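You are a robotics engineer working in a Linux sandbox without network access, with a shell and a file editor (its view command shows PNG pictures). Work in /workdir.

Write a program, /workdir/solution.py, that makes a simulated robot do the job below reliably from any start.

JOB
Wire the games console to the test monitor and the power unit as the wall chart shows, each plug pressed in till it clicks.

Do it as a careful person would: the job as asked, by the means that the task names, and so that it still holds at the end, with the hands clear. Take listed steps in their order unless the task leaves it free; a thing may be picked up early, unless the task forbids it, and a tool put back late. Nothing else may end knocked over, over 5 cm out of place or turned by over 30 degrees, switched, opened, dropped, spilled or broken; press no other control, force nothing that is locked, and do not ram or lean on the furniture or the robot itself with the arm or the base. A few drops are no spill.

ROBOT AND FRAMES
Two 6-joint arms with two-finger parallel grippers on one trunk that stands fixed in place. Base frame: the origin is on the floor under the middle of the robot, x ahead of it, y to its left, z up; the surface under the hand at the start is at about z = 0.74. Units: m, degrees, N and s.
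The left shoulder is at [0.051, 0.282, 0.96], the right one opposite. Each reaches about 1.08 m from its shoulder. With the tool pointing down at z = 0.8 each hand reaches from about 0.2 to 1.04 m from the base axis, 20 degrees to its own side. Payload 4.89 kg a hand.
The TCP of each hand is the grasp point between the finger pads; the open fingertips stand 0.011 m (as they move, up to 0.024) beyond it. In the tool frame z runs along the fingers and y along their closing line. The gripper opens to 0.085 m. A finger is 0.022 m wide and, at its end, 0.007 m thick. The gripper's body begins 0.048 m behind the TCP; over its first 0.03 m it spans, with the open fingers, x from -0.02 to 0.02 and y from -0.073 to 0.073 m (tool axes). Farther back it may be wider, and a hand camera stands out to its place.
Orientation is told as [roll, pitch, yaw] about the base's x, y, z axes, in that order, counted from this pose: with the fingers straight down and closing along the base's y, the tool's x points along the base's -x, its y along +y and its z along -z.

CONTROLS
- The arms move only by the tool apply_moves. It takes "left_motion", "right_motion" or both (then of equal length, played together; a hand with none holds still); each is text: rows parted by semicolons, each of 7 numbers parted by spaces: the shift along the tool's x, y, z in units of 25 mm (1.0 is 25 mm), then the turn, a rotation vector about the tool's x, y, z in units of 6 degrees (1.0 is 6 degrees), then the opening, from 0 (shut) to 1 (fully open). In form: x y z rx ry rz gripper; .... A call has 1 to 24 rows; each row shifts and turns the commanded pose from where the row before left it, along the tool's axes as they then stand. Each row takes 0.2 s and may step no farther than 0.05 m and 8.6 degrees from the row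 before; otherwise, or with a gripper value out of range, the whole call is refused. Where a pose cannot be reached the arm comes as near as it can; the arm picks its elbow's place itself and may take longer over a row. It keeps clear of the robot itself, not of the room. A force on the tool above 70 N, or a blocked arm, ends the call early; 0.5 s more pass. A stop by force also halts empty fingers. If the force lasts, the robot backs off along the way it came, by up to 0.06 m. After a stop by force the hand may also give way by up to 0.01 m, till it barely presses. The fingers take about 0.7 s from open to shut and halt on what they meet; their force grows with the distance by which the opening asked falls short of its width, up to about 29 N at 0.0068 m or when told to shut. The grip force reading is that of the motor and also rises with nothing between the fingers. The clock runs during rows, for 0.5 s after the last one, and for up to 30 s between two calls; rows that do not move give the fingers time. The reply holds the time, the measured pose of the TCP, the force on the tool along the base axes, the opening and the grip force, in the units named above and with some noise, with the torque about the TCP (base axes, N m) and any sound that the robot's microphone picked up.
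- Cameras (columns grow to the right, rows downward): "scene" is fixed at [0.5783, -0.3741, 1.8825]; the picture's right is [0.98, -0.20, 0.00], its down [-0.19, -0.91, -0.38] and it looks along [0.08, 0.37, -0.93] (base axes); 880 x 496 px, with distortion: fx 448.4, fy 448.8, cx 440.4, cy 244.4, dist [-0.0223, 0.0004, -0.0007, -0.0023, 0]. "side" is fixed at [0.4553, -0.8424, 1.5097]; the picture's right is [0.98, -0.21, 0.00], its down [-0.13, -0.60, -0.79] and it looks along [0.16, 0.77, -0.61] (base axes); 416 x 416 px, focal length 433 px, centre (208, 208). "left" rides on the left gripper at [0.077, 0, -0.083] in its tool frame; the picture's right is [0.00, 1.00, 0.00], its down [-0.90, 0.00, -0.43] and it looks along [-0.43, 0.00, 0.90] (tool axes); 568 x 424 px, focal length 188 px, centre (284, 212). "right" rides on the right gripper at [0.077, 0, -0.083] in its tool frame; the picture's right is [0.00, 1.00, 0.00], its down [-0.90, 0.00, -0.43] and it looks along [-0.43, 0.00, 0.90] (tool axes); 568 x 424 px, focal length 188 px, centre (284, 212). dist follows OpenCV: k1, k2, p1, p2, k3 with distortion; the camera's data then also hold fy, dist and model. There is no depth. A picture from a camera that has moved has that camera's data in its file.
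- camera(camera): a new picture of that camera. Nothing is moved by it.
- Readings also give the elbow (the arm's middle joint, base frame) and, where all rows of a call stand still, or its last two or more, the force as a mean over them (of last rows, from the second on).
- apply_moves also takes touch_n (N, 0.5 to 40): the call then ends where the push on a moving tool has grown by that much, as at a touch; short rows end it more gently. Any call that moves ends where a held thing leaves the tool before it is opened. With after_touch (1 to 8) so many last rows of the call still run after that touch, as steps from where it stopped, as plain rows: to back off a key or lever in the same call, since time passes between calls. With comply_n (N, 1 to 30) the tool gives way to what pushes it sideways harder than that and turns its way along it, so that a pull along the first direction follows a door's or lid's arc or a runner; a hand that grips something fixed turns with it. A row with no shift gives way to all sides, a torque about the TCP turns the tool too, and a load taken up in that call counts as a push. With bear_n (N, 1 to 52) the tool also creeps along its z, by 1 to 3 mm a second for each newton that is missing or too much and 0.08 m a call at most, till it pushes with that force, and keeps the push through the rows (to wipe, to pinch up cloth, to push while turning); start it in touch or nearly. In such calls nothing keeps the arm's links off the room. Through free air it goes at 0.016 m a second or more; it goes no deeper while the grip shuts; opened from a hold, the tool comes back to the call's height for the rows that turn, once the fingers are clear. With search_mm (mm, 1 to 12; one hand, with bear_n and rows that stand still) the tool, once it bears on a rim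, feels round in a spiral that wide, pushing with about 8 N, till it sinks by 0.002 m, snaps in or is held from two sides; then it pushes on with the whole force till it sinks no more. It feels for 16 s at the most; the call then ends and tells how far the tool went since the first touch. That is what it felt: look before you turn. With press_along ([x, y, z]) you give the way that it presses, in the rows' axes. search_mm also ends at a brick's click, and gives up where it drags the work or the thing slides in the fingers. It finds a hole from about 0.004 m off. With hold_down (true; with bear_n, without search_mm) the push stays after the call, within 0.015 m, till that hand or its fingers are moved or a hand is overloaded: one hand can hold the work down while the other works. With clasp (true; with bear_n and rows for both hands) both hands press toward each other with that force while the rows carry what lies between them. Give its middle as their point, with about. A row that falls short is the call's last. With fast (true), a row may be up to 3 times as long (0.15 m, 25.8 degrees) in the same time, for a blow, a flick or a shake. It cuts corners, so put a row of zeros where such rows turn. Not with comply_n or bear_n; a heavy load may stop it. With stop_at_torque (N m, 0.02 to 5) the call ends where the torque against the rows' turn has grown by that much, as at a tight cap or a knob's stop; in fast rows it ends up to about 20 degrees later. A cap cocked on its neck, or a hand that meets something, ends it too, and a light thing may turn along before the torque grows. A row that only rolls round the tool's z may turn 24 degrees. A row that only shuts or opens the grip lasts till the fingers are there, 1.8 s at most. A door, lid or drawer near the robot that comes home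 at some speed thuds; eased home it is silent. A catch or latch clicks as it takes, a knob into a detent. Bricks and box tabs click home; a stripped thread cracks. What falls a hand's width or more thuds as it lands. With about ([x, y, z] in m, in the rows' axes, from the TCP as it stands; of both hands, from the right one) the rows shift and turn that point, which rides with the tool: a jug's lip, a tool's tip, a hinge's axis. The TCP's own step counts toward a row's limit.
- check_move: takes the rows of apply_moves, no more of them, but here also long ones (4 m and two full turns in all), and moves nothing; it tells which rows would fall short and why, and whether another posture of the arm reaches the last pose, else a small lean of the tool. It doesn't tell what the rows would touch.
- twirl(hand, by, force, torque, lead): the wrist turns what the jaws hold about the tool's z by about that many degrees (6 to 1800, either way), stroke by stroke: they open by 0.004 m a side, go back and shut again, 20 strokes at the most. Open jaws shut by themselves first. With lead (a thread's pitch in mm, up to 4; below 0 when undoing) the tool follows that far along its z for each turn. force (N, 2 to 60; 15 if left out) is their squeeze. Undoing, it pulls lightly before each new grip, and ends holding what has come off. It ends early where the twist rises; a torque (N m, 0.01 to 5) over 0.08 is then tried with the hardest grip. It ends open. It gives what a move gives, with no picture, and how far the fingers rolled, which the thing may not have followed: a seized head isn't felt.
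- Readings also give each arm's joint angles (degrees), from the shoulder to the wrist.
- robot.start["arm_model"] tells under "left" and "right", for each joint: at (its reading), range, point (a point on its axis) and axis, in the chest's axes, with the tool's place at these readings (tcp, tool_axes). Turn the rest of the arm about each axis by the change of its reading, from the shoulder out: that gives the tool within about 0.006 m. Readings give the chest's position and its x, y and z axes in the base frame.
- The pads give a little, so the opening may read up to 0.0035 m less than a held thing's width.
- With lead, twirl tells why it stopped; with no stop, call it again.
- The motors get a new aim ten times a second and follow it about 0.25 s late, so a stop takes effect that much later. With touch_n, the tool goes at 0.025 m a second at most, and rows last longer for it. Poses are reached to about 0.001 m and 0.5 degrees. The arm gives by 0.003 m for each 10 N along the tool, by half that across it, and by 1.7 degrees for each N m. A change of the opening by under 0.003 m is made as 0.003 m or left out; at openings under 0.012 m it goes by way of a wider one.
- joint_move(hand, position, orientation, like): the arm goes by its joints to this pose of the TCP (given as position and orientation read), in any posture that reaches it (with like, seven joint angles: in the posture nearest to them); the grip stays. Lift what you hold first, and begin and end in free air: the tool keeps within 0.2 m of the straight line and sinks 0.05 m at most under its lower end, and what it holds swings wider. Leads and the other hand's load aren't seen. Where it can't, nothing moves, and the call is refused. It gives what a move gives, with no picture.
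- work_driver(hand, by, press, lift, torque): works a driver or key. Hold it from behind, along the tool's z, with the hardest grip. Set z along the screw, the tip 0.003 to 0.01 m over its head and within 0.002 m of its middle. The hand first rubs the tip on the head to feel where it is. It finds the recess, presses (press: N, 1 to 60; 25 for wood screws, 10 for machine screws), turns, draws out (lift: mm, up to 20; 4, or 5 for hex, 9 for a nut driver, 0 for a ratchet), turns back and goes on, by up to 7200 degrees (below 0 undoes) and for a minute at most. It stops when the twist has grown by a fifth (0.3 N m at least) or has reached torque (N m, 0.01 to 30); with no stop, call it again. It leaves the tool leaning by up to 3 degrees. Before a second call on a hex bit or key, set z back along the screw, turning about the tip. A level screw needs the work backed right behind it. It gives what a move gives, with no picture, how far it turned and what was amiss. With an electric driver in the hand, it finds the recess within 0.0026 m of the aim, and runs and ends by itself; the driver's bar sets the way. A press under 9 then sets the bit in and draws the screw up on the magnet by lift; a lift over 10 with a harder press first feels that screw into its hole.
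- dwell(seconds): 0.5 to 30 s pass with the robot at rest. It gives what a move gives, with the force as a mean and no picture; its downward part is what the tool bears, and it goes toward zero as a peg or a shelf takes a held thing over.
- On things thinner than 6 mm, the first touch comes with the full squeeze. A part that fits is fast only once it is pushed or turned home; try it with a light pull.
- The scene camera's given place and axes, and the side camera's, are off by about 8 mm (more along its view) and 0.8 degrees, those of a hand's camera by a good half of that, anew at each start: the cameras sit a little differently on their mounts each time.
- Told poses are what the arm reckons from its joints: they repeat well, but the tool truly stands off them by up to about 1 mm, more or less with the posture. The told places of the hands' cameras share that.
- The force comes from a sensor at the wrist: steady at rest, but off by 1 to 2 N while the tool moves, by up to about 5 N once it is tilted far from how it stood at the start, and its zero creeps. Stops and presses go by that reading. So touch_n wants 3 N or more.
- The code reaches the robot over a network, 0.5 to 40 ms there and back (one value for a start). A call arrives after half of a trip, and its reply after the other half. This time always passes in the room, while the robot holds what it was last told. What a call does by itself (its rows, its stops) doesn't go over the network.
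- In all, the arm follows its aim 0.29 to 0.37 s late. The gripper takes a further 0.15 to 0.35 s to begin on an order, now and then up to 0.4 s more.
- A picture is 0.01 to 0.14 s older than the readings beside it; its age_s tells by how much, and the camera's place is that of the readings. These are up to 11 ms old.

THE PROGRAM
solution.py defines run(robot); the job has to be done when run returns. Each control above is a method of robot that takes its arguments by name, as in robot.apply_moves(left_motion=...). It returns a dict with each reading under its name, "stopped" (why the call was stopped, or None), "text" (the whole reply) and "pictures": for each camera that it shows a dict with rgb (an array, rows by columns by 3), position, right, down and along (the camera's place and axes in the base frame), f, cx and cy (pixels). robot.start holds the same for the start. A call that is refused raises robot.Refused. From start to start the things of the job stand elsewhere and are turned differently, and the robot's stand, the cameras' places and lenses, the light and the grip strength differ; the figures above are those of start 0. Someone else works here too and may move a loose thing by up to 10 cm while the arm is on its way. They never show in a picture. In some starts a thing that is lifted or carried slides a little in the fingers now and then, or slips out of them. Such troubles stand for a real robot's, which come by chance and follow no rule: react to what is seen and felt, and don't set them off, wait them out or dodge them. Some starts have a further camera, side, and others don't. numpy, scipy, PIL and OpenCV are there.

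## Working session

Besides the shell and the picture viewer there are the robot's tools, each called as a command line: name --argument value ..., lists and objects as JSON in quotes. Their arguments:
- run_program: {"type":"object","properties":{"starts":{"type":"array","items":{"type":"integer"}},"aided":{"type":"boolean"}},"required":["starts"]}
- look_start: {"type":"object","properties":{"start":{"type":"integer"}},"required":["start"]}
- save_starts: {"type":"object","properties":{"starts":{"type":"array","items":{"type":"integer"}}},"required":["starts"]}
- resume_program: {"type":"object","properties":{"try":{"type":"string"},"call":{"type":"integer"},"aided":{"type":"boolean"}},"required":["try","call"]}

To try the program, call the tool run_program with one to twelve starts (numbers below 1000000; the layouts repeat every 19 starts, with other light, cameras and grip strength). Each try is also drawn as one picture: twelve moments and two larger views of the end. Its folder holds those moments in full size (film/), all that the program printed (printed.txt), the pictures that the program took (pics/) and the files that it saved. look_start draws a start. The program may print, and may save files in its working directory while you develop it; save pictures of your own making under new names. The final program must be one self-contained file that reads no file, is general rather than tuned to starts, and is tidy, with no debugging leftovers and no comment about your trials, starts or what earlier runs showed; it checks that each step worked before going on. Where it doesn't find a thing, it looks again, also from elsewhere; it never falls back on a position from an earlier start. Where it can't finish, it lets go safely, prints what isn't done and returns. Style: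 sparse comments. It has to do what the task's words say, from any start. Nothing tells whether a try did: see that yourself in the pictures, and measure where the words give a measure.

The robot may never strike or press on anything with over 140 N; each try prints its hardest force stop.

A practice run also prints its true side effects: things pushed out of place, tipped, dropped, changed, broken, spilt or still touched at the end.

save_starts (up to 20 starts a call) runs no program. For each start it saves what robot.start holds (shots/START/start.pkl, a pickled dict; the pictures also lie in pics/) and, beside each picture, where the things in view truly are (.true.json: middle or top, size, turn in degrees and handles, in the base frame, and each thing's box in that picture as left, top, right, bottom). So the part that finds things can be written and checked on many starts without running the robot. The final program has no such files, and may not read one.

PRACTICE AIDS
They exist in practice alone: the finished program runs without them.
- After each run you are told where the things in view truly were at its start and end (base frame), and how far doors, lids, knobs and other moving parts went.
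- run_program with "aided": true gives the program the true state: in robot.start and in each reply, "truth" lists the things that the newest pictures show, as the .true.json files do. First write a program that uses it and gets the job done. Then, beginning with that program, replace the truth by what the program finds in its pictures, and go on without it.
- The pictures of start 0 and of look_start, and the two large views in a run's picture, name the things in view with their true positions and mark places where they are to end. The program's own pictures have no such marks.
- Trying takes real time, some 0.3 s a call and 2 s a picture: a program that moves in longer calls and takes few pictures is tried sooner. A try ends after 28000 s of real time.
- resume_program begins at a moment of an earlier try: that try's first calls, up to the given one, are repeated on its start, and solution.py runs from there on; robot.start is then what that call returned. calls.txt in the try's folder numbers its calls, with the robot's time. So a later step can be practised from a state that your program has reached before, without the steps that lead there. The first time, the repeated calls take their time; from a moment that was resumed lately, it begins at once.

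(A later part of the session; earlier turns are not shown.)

View /workdir/v/a.png

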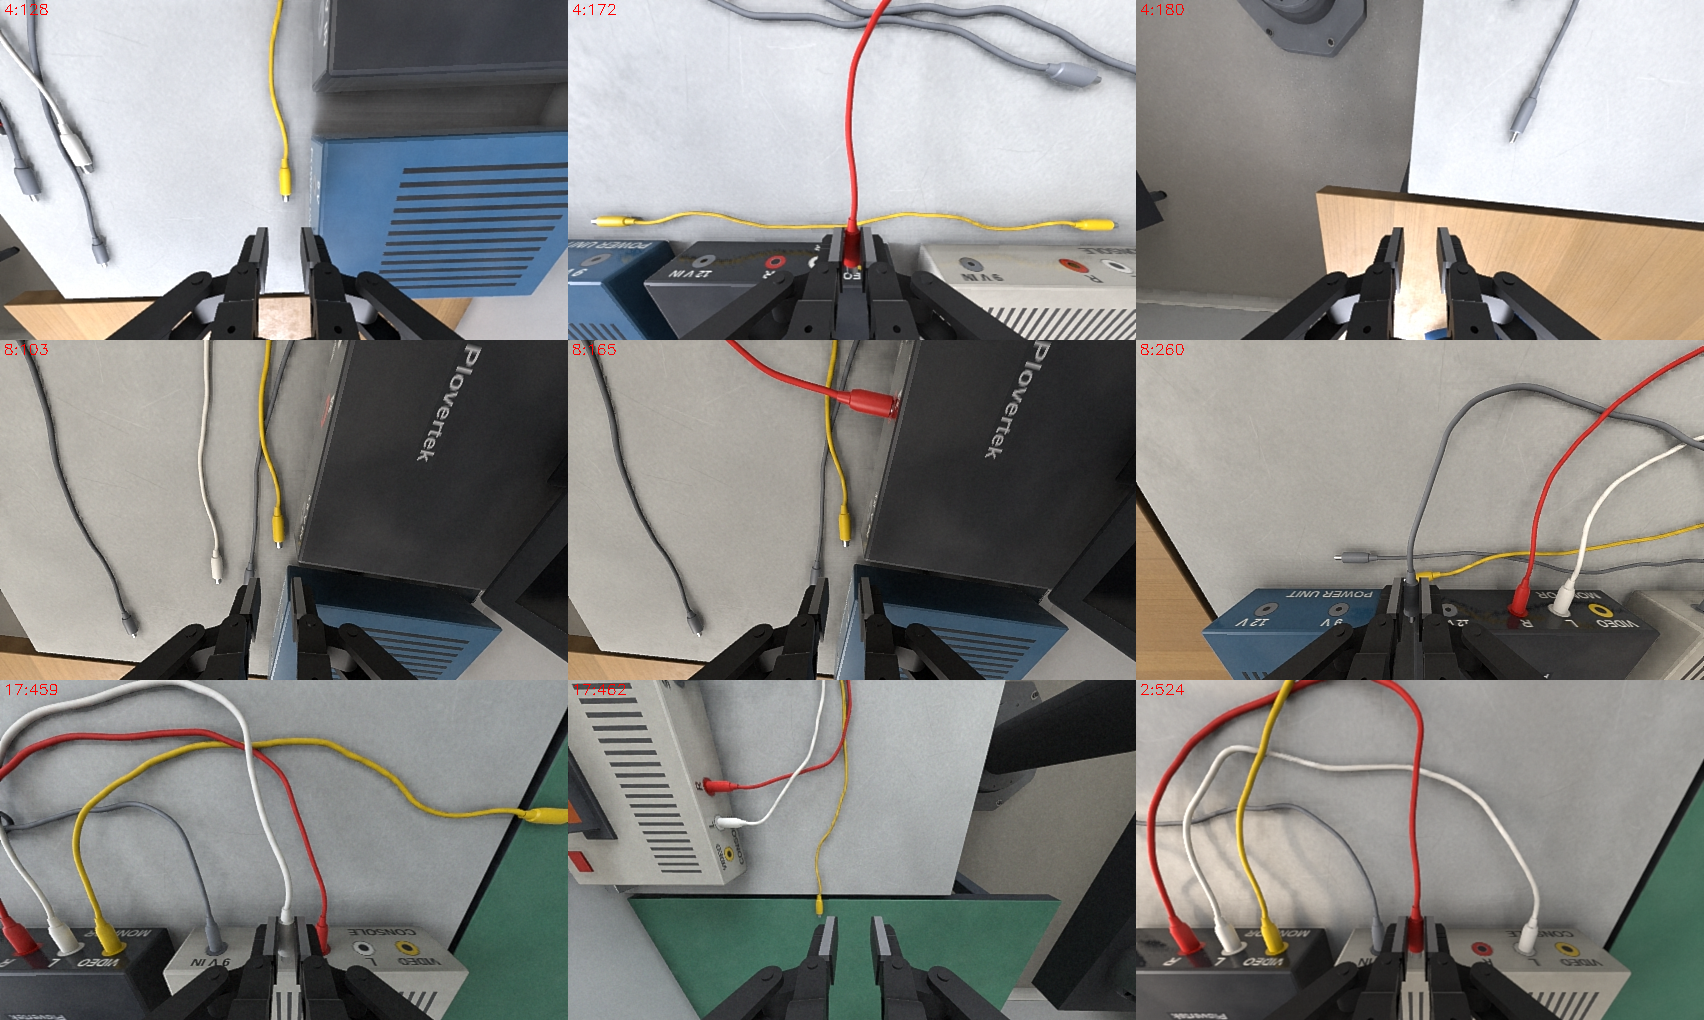

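```bash
cd /workdir && wc -l src/*.py && cat src/a_base.py
```

```text
  180 src/a_base.py
  166 src/b_units.py
  210 src/c_plugs.py
  519 src/d_job.py
   46 src/dev_tail.py
 1121 total
import cv2
import numpy as np
from scipy import ndimage, optimize
from scipy.spatial.transform import Rotation

HANDS = ("left", "right")
SIDE = {"left": 1.0, "right": -1.0}
UP = np.array([0.0, 0.0, 1.0])
DOWNWARD = np.diag([-1.0, 1.0, -1.0])
TABLE = 0.74
FULL_WIDTH = 0.085
AJAR = 0.022
TIP = 0.024
GIVE = 0.0003
ARM_LENGTH, WRIST_ASIDE, WRIST_LINK, HAND_LENGTH = 0.817, 0.127, 0.1, 0.242
LENS = np.array([0.077, 0.0, -0.083])
LENS_TILT = 25.5
# Where the gripper, at most ajar, begins in its camera's picture: pixels beside and below the TCP.
GRIPPER_OUTLINE = ([0, 30, 40, 48, 85, 270], [-40, -40, -29, 7, 12, 153])


def heading(yaw):
    return np.array([np.cos(np.radians(yaw)), np.sin(np.radians(yaw)), 0.0])


def wrap(angle):
    return (angle + 180.0) % 360.0 - 180.0


def axes(angles):
    return Rotation.from_euler("xyz", angles, degrees=True).as_matrix() @ DOWNWARD


class Arm:
    """One hand: keeps the commanded pose (position; roll, pitch, yaw) and turns goals into rows."""

    def __init__(self, robot, name):
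        self.robot, self.name = robot, name
        self.reply = robot.start
        self.position, self.angles = self.reading("position"), self.reading("orientation")
        self.opening = AJAR
        self.mount = np.zeros(6)
        self.table = TABLE
        self.clicked = False
        self.shoulder = np.add(robot.start["chest position"], robot.start["arm_model"][name]["point"][0])

    def reading(self, key):
        return np.array(self.reply[f"{self.name}_{key}"], float)

    def resume(self):
        """Goes on from the measured pose."""
        turned = self.reading("orientation")
        self.position, self.angles = self.reading("position"), self.angles + wrap(turned - self.angles)

    def bearing(self, wrist):
        """The direction of the arm's plane when its wrist is at a place."""
        x, y, _ = wrist - self.shoulder
        return np.degrees(np.arctan2(y, x) + SIDE[self.name] * np.arcsin(min(1, WRIST_ASIDE / np.hypot(x, y))))

    def reaches(self, position, angles=(0, 0, 0), spare=0.005):
        fingers = axes(angles)[:, 2]
        wrist = position - HAND_LENGTH * fingers
        across = heading(self.bearing(wrist) + 90)
        link = np.cross(fingers, across)
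        span = wrist - WRIST_LINK * link / np.linalg.norm(link) - self.shoulder
        return np.linalg.norm(span - (span @ across) * across) < ARM_LENGTH - spare

    def nearest_yaw(self, position, yaw):
        """The yaw, or the nearest one that the last joint allows there."""
        middle = self.bearing(position)
        return middle + float(np.clip(wrap(yaw - middle), -165, 165))

    def rows(self, position, angles, step):
        shift, turn = position - self.position, angles - self.angles
        count = int(max(1, np.ceil(np.linalg.norm(shift) / step), np.ceil(np.linalg.norm(turn) / 7.5)))
        rows = []
        for i in range(count):
            before, after = (axes(self.angles + turn * k / count) for k in (i, i + 1))
            spin = Rotation.from_matrix(before.T @ after).as_rotvec(degrees=True)
            rows.append([*(before.T @ shift / count / 0.025), *(spin / 6), self.opening / FULL_WIDTH])
        return rows

    def listen(self, reply):
        self.reply = reply
        self.clicked |= any(sound in reply["text"].partition("heard")[2] for sound in ("snap", "click"))

    def send(self, rows, **options):
        text = ";".join(" ".join(f"{v:.5f}" for v in row) for row in rows)
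        self.listen(self.robot.apply_moves(**{f"{self.name}_motion": text}, **options))
        return self.reply["stopped"]

    def move(self, position, angles=None, step=0.04, opening=None, **options):
        """Goes in a straight line; true if the goal was reached."""
        position = np.array(position, float)
        angles = self.angles if angles is None else np.array(angles, float)
        if opening is not None:
            self.opening = opening
        rows = self.rows(position, angles, step)
        for first in range(0, len(rows), 24):
            if self.send(rows[first:first + 24], **options):
                break
        self.angles = angles
        self.resume()
        if self.reply["stopped"] or np.linalg.norm(self.position - position) > 0.004 or np.abs(self.angles - angles).max() > 2.5:
            return False
        self.position, self.angles = position, angles
        return True

    def press(self, direction, force, seconds, turn=(0, 0, 0), about=(0, 0, 0), **options):
        """Creeps along a direction till it pushes with that force, meanwhile turning about a point of the tool."""
        count = round(seconds / 0.2)
        rows = [[0, 0, 0, *(np.array(turn) / 6 / count), self.opening / FULL_WIDTH]] * count
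        if np.any(about):
            options["about"] = [float(v) for v in about]
        self.send(rows, bear_n=force, press_along=[float(v) for v in axes(self.angles).T @ direction], **options)
        self.position = self.reading("position")

    def ease(self, direction):
        """Takes back the push that a press leaves on."""
        for _ in range(4):
            push = -self.reading("ft_force") @ direction
            if push > 2.5:
                self.move(self.position - GIVE * push * direction)
        self.rest()

    def grip(self, opening):
        self.opening = opening
        self.send([[0, 0, 0, 0, 0, 0, opening / FULL_WIDTH]])
        return float(self.reading("width"))

    def rest(self):
        self.listen(self.robot.dwell(seconds=0.5))
        self.resume()

    def look(self):
        self.rest()
        return View(self.robot.camera(camera=self.name)["pictures"][self.name], self.mount)

    def aim(self, lens, angles):
        """Puts the hand's camera at a place."""
        return self.move(lens - axes(angles) @ LENS, angles)

    def face(self, target, back, up, spin=0.0, yaw=0.0):
        """Looks at a target from behind and above, the camera rolled by spin, the target clear of the fingers."""
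        slope = np.degrees(np.arctan2(back, up))
        turn = (Rotation.from_euler("ZYZ", [yaw, -slope, spin], degrees=True)
                * Rotation.from_euler("y", LENS_TILT - 15, degrees=True))
        return self.aim(target - back * heading(yaw) + up * UP, turn.as_euler("xyz", degrees=True))


class View:
    """A hand camera's picture; mount is the camera's shift and turn from its told place."""

    def __init__(self, picture, mount):
        self.picture = picture
        self.rgb = picture["rgb"]
        told = np.array([picture["right"], picture["down"], picture["along"]], float).T
        self.axes = told @ Rotation.from_rotvec(mount[3:]).as_matrix()
        self.position = np.array(picture["position"], float) + told @ mount[:3]
        self.f, self.centre = picture["f"], np.array([picture["cx"], picture["cy"]])
        self.tool = told @ Rotation.from_euler("xz", [-LENS_TILT, 90], degrees=True).as_matrix().T
        self.tcp = picture["position"] - self.tool @ LENS

    def project(self, points):
        local = (points - self.position) @ self.axes
        return self.centre + self.f * local[..., :2] / np.maximum(local[..., 2:], 1e-4)

    def on_level(self, pixel, height):
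        ray = self.axes @ np.append((pixel - self.centre) / self.f, 1)
        return self.position + ray * (height - self.position[2]) / ray[2]

    def sample(self, points):
        """Colours at rows x columns of points, and where neither the frame nor the gripper hides them."""
        px = self.project(points).astype(np.float32)
        u, v = px[..., 0], px[..., 1]
        colours = cv2.remap(self.rgb.astype(np.float32), u, v, cv2.INTER_LINEAR, borderMode=cv2.BORDER_REPLICATE)
        column, row = self.project(self.tcp)
        gripper = np.minimum(row + np.interp(np.abs(u - column), *GRIPPER_OUTLINE), self.rgb.shape[0] - 2)
        seen = (u > 1) & (u < self.rgb.shape[1] - 2) & (v > 1) & (v < gripper)
        return colours, seen
```

```bash
cd /workdir && cat src/b_units.py
```

```text
SOCKET_HEIGHT = 0.038
RINGS = {"yellow": (200, 165, 30), "white": (205, 205, 200), "red": (170, 40, 38), "grey": (115, 118, 125)}
HOLE_RADIUS = {"yellow": 0.0045, "white": 0.0045, "red": 0.0045, "grey": 0.003}
RING_RADIUS = 0.01
# Per unit: width, panel colour, and the sockets (label, colour, place from the middle to the right).
UNITS = {
    "console": (0.26, (170, 166, 155), [("VIDEO", "yellow", -0.093), ("L", "white", -0.051),
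                                        ("R", "red", -0.009), ("9 V", "grey", 0.0918)]),
    "monitor": (0.22, (52, 53, 55), [("VIDEO", "yellow", -0.078), ("L", "white", -0.036),
                                     ("R", "red", 0.006), ("12 V", "grey", 0.076)]),
    "power unit": (0.15, (40, 80, 115), [("9 V", "grey", -0.036), ("12 V", "grey", 0.036)]),
}


def normalised(rows):
    rows = rows - rows.mean(-1, keepdims=True)
    return rows / np.sqrt((rows ** 2).sum(-1, keepdims=True) + 25.0 * rows.shape[-1])


def socket_pattern():
    """Sample places round a socket's middle (across, up) and their kinds: hole, ring, panel."""
    def circle(radius, degrees):
        return [(radius * np.cos(a), radius * np.sin(a)) for a in np.radians(degrees)]
    hole, ring = circle(0.001, range(0, 360, 120)), circle(0.007, range(0, 360, 45))
    panel = circle(0.015, (-30, 0, 25, 155, 180, 210)) + circle(0.022, (-15, 10, 170, 195))
    return np.array(hole + ring + panel), np.repeat([0, 1, 2], [len(hole), len(ring), len(panel)])


def search_units(view, names, height, low, high, cell=0.002):
    """Best (score, front middle, yaw) of each unit between two corners, by its row of sockets."""
    xs, ys = np.arange(low[0], high[0], cell), np.arange(low[1], high[1], cell)
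    grid = np.stack([*np.meshgrid(xs, ys, indexing="ij"), np.full((len(xs), len(ys)), height)], -1)
    places, kinds = socket_pattern()
    samples = [view.sample(grid + (0, -across, up)) for across, up in places]
    seen = np.all([s[1] for s in samples], 0)
    colours = normalised(np.concatenate([s[0] for s in samples], -1))
    found = {}
    for name in names:
        _, panel, sockets = UNITS[name]
        maps = {}
        for colour in {s[1] for s in sockets}:
            model = np.array([(25, 25, 25), RINGS[colour], panel], np.float32)[kinds]
            maps[colour] = ndimage.maximum_filter(colours @ normalised(model.ravel()) * seen, (3, 1))
        best = (-1.0, None, None)
        for yaw in np.arange(-30, 31, 2.0):
            total = sum(ndimage.shift(maps[colour], np.round(-place * heading(yaw - 90)[:2] / cell), order=0)
                        for _, colour, place in sockets) / len(sockets)
            peak = np.unravel_index(np.argmax(total), total.shape)
            if total[peak] > best[0]:
                best = (float(total[peak]), grid[peak].copy(), yaw)
        found[name] = best
    return found


def find_socket(view, guess, yaw, panel, colour, reach, cell=0.0005):
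    """The pixel of a socket's middle near a guess, or None."""
    half, slack = int(0.0125 / cell), int(reach / cell)
    steps = np.arange(-half - slack, half + slack + 1) * cell
    across = heading(yaw - 90)
    patch, seen = view.sample(guess + steps[None, :, None] * across - steps[:, None, None] * UP)
    inner = steps[slack:-slack]
    radius = np.hypot(inner[:, None], inner[None, :])
    kinds = (radius > HOLE_RADIUS[colour]).astype(int) + (radius > RING_RADIUS)
    model = np.array([(25, 25, 25), RINGS[colour], panel], np.float32)[kinds]
    pixel = np.linalg.norm(guess - view.position) / view.f
    model = cv2.GaussianBlur(model, (0, 0), 0.7 * pixel / cell)
    mask = np.repeat((radius < 0.0125)[..., None], 3, -1).astype(np.float32)
    score = np.nan_to_num(cv2.matchTemplate(patch, model, cv2.TM_CCOEFF_NORMED, mask=mask), posinf=0)
    row, column = np.unravel_index(np.argmax(score), score.shape)
    if score[row, column] < 0.75 or min(row, column) < 1 or max(row, column) >= 2 * slack:
        return None
    if seen[row:row + len(inner), column:column + len(inner)].mean() < 0.8:
        return None
    down, right = row - slack + vertex(score[row - 1:row + 2, column]), column - slack + vertex(score[row, column - 1:column + 2])
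    return view.project(guess + right * cell * across - down * cell * UP)


def vertex(three):
    return 0.5 * (three[0] - three[2]) / min(three[0] - 2 * three[1] + three[2], -1e-9)


class Unit:
    """A box on the bench: the middle of its front at socket height, and the way its plugs go in."""

    def __init__(self, name, front, yaw):
        self.name, self.front, self.yaw = name, np.array(front, float), float(yaw)
        self.width, self.panel, sockets = UNITS[name]
        self.sockets = {label: (colour, place) for label, colour, place in sockets}
        self.seated = set()
        self.backed = False

    def free(self):
        return [label for label in self.sockets if label not in self.seated]

    def socket(self, label):
        return self.front + self.sockets[label][1] * heading(self.yaw - 90)

    def distance(self, points):
        """How far points stand from the unit, seen from above."""
        offset = points - self.front
        return np.hypot(np.maximum(-offset @ heading(self.yaw), 0),
                        np.maximum(np.abs(offset @ heading(self.yaw + 90)) - self.width / 2, 0))

    def sightings(self, view, reach, labels=None):
        found = {label: find_socket(view, self.socket(label), self.yaw, self.panel, self.sockets[label][0], reach)
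                 for label in labels or self.sockets}
        return {label: pixel for label, pixel in found.items() if pixel is not None}

    def refit(self, view, label=None):
        """Corrects the unit's pose by its free sockets, if the wanted one, or else any, is seen."""
        places = {name: view.on_level(pixel, self.front[2]) for name, pixel in self.sightings(view, 0.014, self.free()).items()}
        if not places or label and label not in places:
            return False
        first, *_, last = list(places) * 2
        span = places[first] - places[last]
        if np.linalg.norm(span) > 0.06:
            self.yaw = float(np.degrees(np.arctan2(-span[0], span[1])))
        self.front = self.front + np.mean([places[name] - self.socket(name) for name in ([label] if label else places)], 0)
        return True

    def seek(self, view, reach=0.12):
        """Finds the unit afresh within reach of its known place."""
        corner = np.array([reach + 0.05, reach + self.width / 2, 0])
        score, front, yaw = search_units(view, [self.name], self.front[2], self.front - corner, self.front + corner)[self.name]
        note("seek", self.name, score, front - self.front, yaw)
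        if score < 0.75 - 0.25 * len(self.seated) / len(self.sockets):
            return False
        self.front, self.yaw = front, float(yaw)
        return self.refit(view)


def adjust(units, sightings):
    """Fits a camera's mount and the units' poses to sightings (picture, unit's name, label, pixel)."""
    names = sorted({s[1] for s in sightings})

    def unpack(values):
        return {name: Unit(name, [*pose[:2], values[6]], pose[2] * 100) for name, pose in zip(names, values[7:].reshape(-1, 3))}

    def residuals(values):
        fitted = unpack(values)
        views = {id(p): View(p, values[:6]) for p in {id(s[0]): s[0] for s in sightings}.values()}
        errors = [views[id(p)].project(fitted[name].socket(label)) - pixel for p, name, label, pixel in sightings]
        return np.concatenate([*errors, values[:3] / 0.02, values[3:6] / 0.04])

    start = np.concatenate([np.zeros(6), [units[names[0]].front[2]],
                            *[[*units[name].front[:2], units[name].yaw / 100] for name in names]])
    fit = optimize.least_squares(residuals, start, loss="soft_l1", f_scale=0.4, x_scale=0.01)
    return fit.x[:6], unpack(fit.x), float(np.median(np.abs(fit.fun[:-6])))


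def calibrate(units, pictures):
    """A camera's mount, the units' poses and the misfit in pixels, from several pictures of the sockets."""
    mount, units, misfit = np.zeros(6), dict(units), np.inf
    for reach in (0.03, 0.012, 0.005):
        sightings = [(picture, name, label, pixel) for picture in pictures for name, unit in units.items()
                     if np.linalg.norm(unit.front - picture["position"]) < 0.45
                     for label, pixel in unit.sightings(View(picture, mount), reach).items()]
        if len(sightings) < 10:
            return mount, units, np.inf
        mount, fitted, misfit = adjust(units, sightings)
        units.update(fitted)
    if len({id(s[0]) for s in sightings}) < 4:
        misfit = np.inf
    return mount, units, misfit
```

```bash
cd /workdir && cat src/c_plugs.py
```

```text
COLOURS = ("yellow", "white", "red", "grey")
PLUG_RADIUS = 0.006
CELL = 0.001
# From the middle of a plug's body: its half length, the end of the strain relief, the end of the metal tip.
BODY, RELIEF, NOSE = 0.0135, -0.022, 0.022
GRIP_BACK = 0.005
# The rims that show on a held plug: place along it, radius, and how far they are trusted.
RIMS = ((RELIEF, 0.0027, 0.4), (-BODY, 0.0057, 1.0), (BODY - 0.004, 0.0057, -0.5), (BODY, 0.0057, 1.0))


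class Plug:
    """A loose plug: the middle of its body, the way its tip points and, for a grey one, its lead's voltage."""

    def __init__(self, colour, middle, yaw, score, lead=None):
        self.colour, self.middle, self.yaw, self.score, self.lead = colour, middle, yaw, score, lead

    def apart(self, other):
        return float(np.linalg.norm((self.middle - other.middle)[:2]))


def plug_model(colour, blur):
    """How a plug looks in its colour's map; rows run from the cord to the tip."""
    along, across = np.mgrid[-38:35, -13:14] * CELL
    body = (np.abs(along) < BODY) & (np.abs(across) < PLUG_RADIUS)
    cord = (along < 0) & (np.abs(across) < np.where(along > RELIEF, 0.0035, 0.002))
    tip = (along > 0) & (along < NOSE) & (np.abs(across) < 0.0035)
    model = np.maximum(body, 0.8 * cord).astype(np.float32)
    if colour == "white":
        model -= 1.2 * cv2.GaussianBlur(np.maximum(model, tip), (0, 0), 4) * (model == 0)
    if colour == "grey":
        model = np.maximum(model, 0.3 * tip).astype(np.float32)
    return cv2.GaussianBlur(model, (0, 0), blur / CELL)


class Plan:
    """A picture laid flat on the bench, as one map for each colour of lead."""

    def __init__(self, view, low, high, units):
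        self.view, self.low = view, np.array([low[0], low[1], TABLE + PLUG_RADIUS])
        cells = np.mgrid[:int((high[0] - low[0]) / CELL), :int((high[1] - low[1]) / CELL), :1]
        points = self.low + np.moveaxis(cells[..., 0], 0, -1) * CELL
        colours, self.seen = view.sample(points)
        for unit in units:
            self.seen &= unit.distance(points) > 0.002
        logs = np.log(colours + 8)
        light = logs.mean(-1)
        self.tones = np.stack([light, logs[..., 2] - logs[..., :2].mean(-1), logs[..., 0] - logs[..., 1]], -1)
        self.tones -= self.bare_bench()
        light, blue, red = np.moveaxis(self.tones, -1, 0)
        yellow, scarlet = np.clip((-blue - red) / 0.8, 0, 1), np.clip((red + 0.3 * blue) / 0.8, 0, 1)
        tinted = np.clip(3 * (yellow + scarlet), 0, 1)
        grey = 0.6 * np.clip(blue / 0.07, 0, 1.2) * np.clip(-light / 0.1, 0, 1) + 0.4 * np.clip(-light / 0.3, 0, 1)
        self.maps = {"yellow": yellow, "red": scarlet, "white": np.clip(light / 0.2, -1, 1.3) * (1 - tinted) - tinted,
                     "grey": grey * (1 - tinted) * np.clip((light + 1.2) / 0.4, 0, 1)}
        self.maps = {colour: (values * self.seen).astype(np.float32) for colour, values in self.maps.items()}
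        disc = cv2.getStructuringElement(cv2.MORPH_ELLIPSE, (11, 11))
        ridge = cv2.morphologyEx(light.astype(np.float32), cv2.MORPH_TOPHAT, disc)
        masks = {"yellow": yellow > 0.5, "red": scarlet > 0.5, "grey": cv2.GaussianBlur(self.maps["grey"], (0, 0), 1) > 0.55,
                 "white": (self.maps["white"] > 0.2) & ((ridge > 0.14) | (light > 0.14))}
        self.masks = {colour: ndimage.binary_opening(mask & self.seen, np.ones((2, 2))) for colour, mask in masks.items()}
        self.anything = np.any(list(self.masks.values()), 0)
        for colour, values in self.maps.items():
            hidden = ndimage.binary_dilation(self.foreign(colour))
            self.maps[colour] = np.where(hidden, cv2.morphologyEx(values, cv2.MORPH_CLOSE, disc), values)

    def foreign(self, colour):
        return np.any([mask for other, mask in self.masks.items() if other != colour], 0)

    def bare_bench(self):
        """The bench's own tones under the leads; what lies beyond its edges is taken out of seen."""
        small = cv2.resize(self.tones, None, fx=0.2, fy=0.2, interpolation=cv2.INTER_AREA)
        usual = np.median(self.tones[self.seen], 0) if self.seen.any() else np.zeros(3)
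        neutral = (np.abs(small[..., 1:] - usual[1:]).max(-1) < 0.12) & (np.abs(small[..., 0] - usual[0]) < 0.9)
        bench = ndimage.binary_closing(np.pad(neutral, 4, "edge"), iterations=4)[4:-4, 4:-4]
        size = self.seen.shape[::-1]
        self.seen &= cv2.resize(bench.astype(np.uint8), size, interpolation=cv2.INTER_NEAREST) > 0
        bare = neutral & (cv2.resize(self.seen.astype(np.float32), neutral.shape[::-1], interpolation=cv2.INTER_AREA) > 0.9)
        weights = bare.astype(np.float32)
        for _ in range(3):
            total = cv2.GaussianBlur(weights, (0, 0), 4)[..., None]
            smooth = (cv2.GaussianBlur(small * weights[..., None], (0, 0), 4) + 1e-4 * usual) / (total + 1e-4)
            weights = bare * np.exp(-(((small - smooth) / (0.2, 0.03, 0.03)) ** 2).sum(-1)).astype(np.float32)
        return cv2.resize(smooth.astype(np.float32), size)

    def patch(self, values, middle, yaw, rows, columns):
        """A map cut out round a place, its rows running along yaw."""
        forward, left = heading(yaw)[1::-1], heading(yaw + 90)[1::-1]
        origin = (middle - self.low)[1::-1] / CELL + rows[0] * forward + columns[0] * left
        return cv2.warpAffine(values, np.stack([left, forward, origin], 1), (columns[1] - columns[0] + 1, rows[1] - rows[0] + 1),
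                              flags=cv2.INTER_LINEAR | cv2.WARP_INVERSE_MAP)

    def match(self, colour, model, middle, yaw, slack):
        patch = self.patch(self.maps[colour], middle, yaw, (-38 - slack, 34 + slack), (-13 - slack, 13 + slack))
        product = cv2.matchTemplate(patch, model - model.mean(), cv2.TM_CCORR) / model.size
        box = np.full_like(model, 1 / model.size)
        spread = cv2.matchTemplate(patch * patch, box, cv2.TM_CCORR) - cv2.matchTemplate(patch, box, cv2.TM_CCORR) ** 2
        scores = product / (model.std() * np.sqrt(np.maximum(spread, 0) + 0.1 * model.var()))
        row, column = np.unravel_index(np.argmax(scores), scores.shape)
        shift = (row - slack) * heading(yaw) + (column - slack) * heading(yaw + 90)
        return Plug(colour, middle + shift * CELL, wrap(yaw), float(scores[row, column]))

    def around(self, values, plug, along, across):
        """A map between two places along a plug and to both sides of it, in cells."""
        return self.patch(np.ascontiguousarray(values, np.float32), plug.middle, plug.yaw, along, (-across, across))

    def plausible(self, plug):
        """Whether it is in full view, as thick as a plug, and goes on as a thinner cord."""
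        def thickness(along, across):
            return np.maximum(self.around(self.maps[plug.colour], plug, along, across), 0).sum(1).mean()
        body = min(thickness(along, 8) for along in ((-12, -5), (-4, 3), (4, 10)))
        cord = thickness((-38, -26), 6)
        if self.around(self.seen, plug, (-30, 20), 7).mean() < 0.9 or cord > 0.8 * body:
            return False
        if plug.colour == "grey":
            return body > 6.5 and cord > 0.15 * body and 0.03 < self.around(self.tones[..., 1], plug, (-10, 10), 3).mean() < 0.11
        return body > (4.5 if plug.colour == "white" else 6.5)

    def plugs(self, colour, least=0.6):
        """The plugs of one colour, the surest first."""
        thick = cv2.GaussianBlur(np.maximum(self.maps[colour], 0), (0, 0), 4)
        peaks = np.argwhere((thick == ndimage.maximum_filter(thick, 11)) & (thick > 0.2))
        fits = []
        for peak in sorted(peaks, key=lambda p: -thick[tuple(p)])[:25]:
            middle = self.low + np.append(peak, 0) * CELL
            model = plug_model(colour, 0.0005 + 0.8 * np.linalg.norm(middle - self.view.position) / self.view.f)
            best = max((self.match(colour, model, middle, yaw, 9) for yaw in range(0, 360, 12)), key=lambda p: p.score)
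            if best.score > least - 0.05:
                fits.append(max((self.match(colour, model, best.middle, best.yaw + turn, 2) for turn in range(-8, 9, 2)),
                                key=lambda p: p.score))
        found = []
        for plug in sorted(fits, key=lambda p: -p.score):
            if plug.score > least and self.plausible(plug) and not any(overlapping(plug, other) for other in found):
                found.append(plug)
        return found

    def covered(self, plug):
        """Whether another lead runs over the plug."""
        return self.around(self.foreign(plug.colour), plug, (-17, 12), 3).sum() > 14

    def neighbours(self, plug):
        """How much of other leads lies in the fingers' way, on the plug's right and left."""
        beside = self.around(self.anything, plug, (-18, 10), 15).sum(0)
        near = self.around(self.foreign(plug.colour), plug, (-18, 10), 15).sum(0)
        return beside[:6].sum() + near[6:15].sum(), beside[-6:].sum() + near[16:-6].sum()

    def cord(self, plug, step=0.005):
        """Places along a plug's cord, each with the way that leads back to the plug."""
        own, others = (cv2.GaussianBlur(mask.astype(np.float32), (0, 0), 1.5)
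                       for mask in (self.masks[plug.colour], self.foreign(plug.colour)))
        spot, spots = Plug(plug.colour, plug.middle + RELIEF * heading(plug.yaw), plug.yaw, 0), []

        def support(turn):
            shown, hidden = (self.patch(values, spot.middle, spot.yaw + turn, (-32, -2), (0, 0))[::-1, 0] for values in (own, others))
            return shown[:15].mean() + min(hidden[:15].mean(), 0.7 * shown[15:].mean()) - abs(turn) / 400

        while len(spots) < 30:
            turn = max(range(-28, 29, 4), key=support)
            if support(turn) < 0.13:
                break
            spot = Plug(plug.colour, spot.middle - step * heading(spot.yaw + turn), spot.yaw + turn, 0)
            spots.append(spot)
        return spots

    def clutter(self, spot):
        """How much besides the cord itself lies where the fingers would pinch it."""
        others = self.around(self.anything | ~self.seen, spot, (-14, 14), 17)
        others[:, 12:23] = self.around(self.foreign(spot.colour), spot, (-14, 14), 5)
        return others.sum()

    def room(self, points):
        """The distance from places to the nearest lead or edge."""
        free = ndimage.distance_transform_edt(np.pad(self.seen & ~self.anything, 1))[1:-1, 1:-1] * CELL
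        return ndimage.map_coordinates(free, np.moveaxis((points - self.low)[..., :2] / CELL, -1, 0), order=0)


def overlapping(plug, other):
    offset = plug.middle - other.middle
    return abs(offset @ heading(other.yaw)) < 0.028 and abs(offset @ heading(other.yaw + 90)) < 0.009


def match_up(old, new, reach):
    """Pairs of the same plugs in two lists, the nearest first; and what is left over of each list."""
    pairs, old, new = [], list(old), list(new)
    for a, b in sorted(((a, b) for a in old for b in new), key=lambda pair: pair[0].apart(pair[1])):
        if a in old and b in new and a.apart(b) < reach:
            pairs.append((a, b))
            old.remove(a)
            new.remove(b)
    return pairs, old, new


def held_pose(views, colour, drop):
    """The tip (tool axes) and the nose-down pitch of the plug in the fingers, by the rims of its parts."""
    ahead, pitch = np.meshgrid(np.arange(-0.004, 0.0141, 0.00025), np.radians(np.arange(-16, 27)), indexing="ij")
    zero = np.zeros_like(pitch)
    along, top = np.stack([-np.cos(pitch), zero, np.sin(pitch)], -1), np.stack([-np.sin(pitch), zero, -np.cos(pitch)], -1)
    middle = np.stack([-ahead, zero, drop - 0.009 * np.abs(np.sin(pitch))], -1)
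    arc = np.radians(np.arange(-40, 41, 10))[:, None, None, None]
    score = -((ahead - GRIP_BACK) / 0.02) ** 2 - 0.3 * np.abs(pitch)
    for place, radius, weight in RIMS + ((NOSE, HOLE_RADIUS[colour] - 0.0004, 0.4),):
        rim = middle + place * along + radius * (np.cos(arc) * top + np.sin(arc) * np.array([0, 1, 0]))
        for view in views:
            before, behind = (np.log(view.sample(view.tcp + (rim + (shift, 0, 0)).reshape(len(arc), -1, 3) @ view.tool.T)[0] + 20)
                              for shift in (-0.0006, 0.0006))
            step = np.linalg.norm((before - behind).mean(0), axis=-1).reshape(pitch.shape)
            score = score + weight * np.sqrt(step) / len(views)
    best = np.unravel_index(np.argmax(score), score.shape)
    return middle[best] + NOSE * along[best], float(np.degrees(pitch[best]))
```

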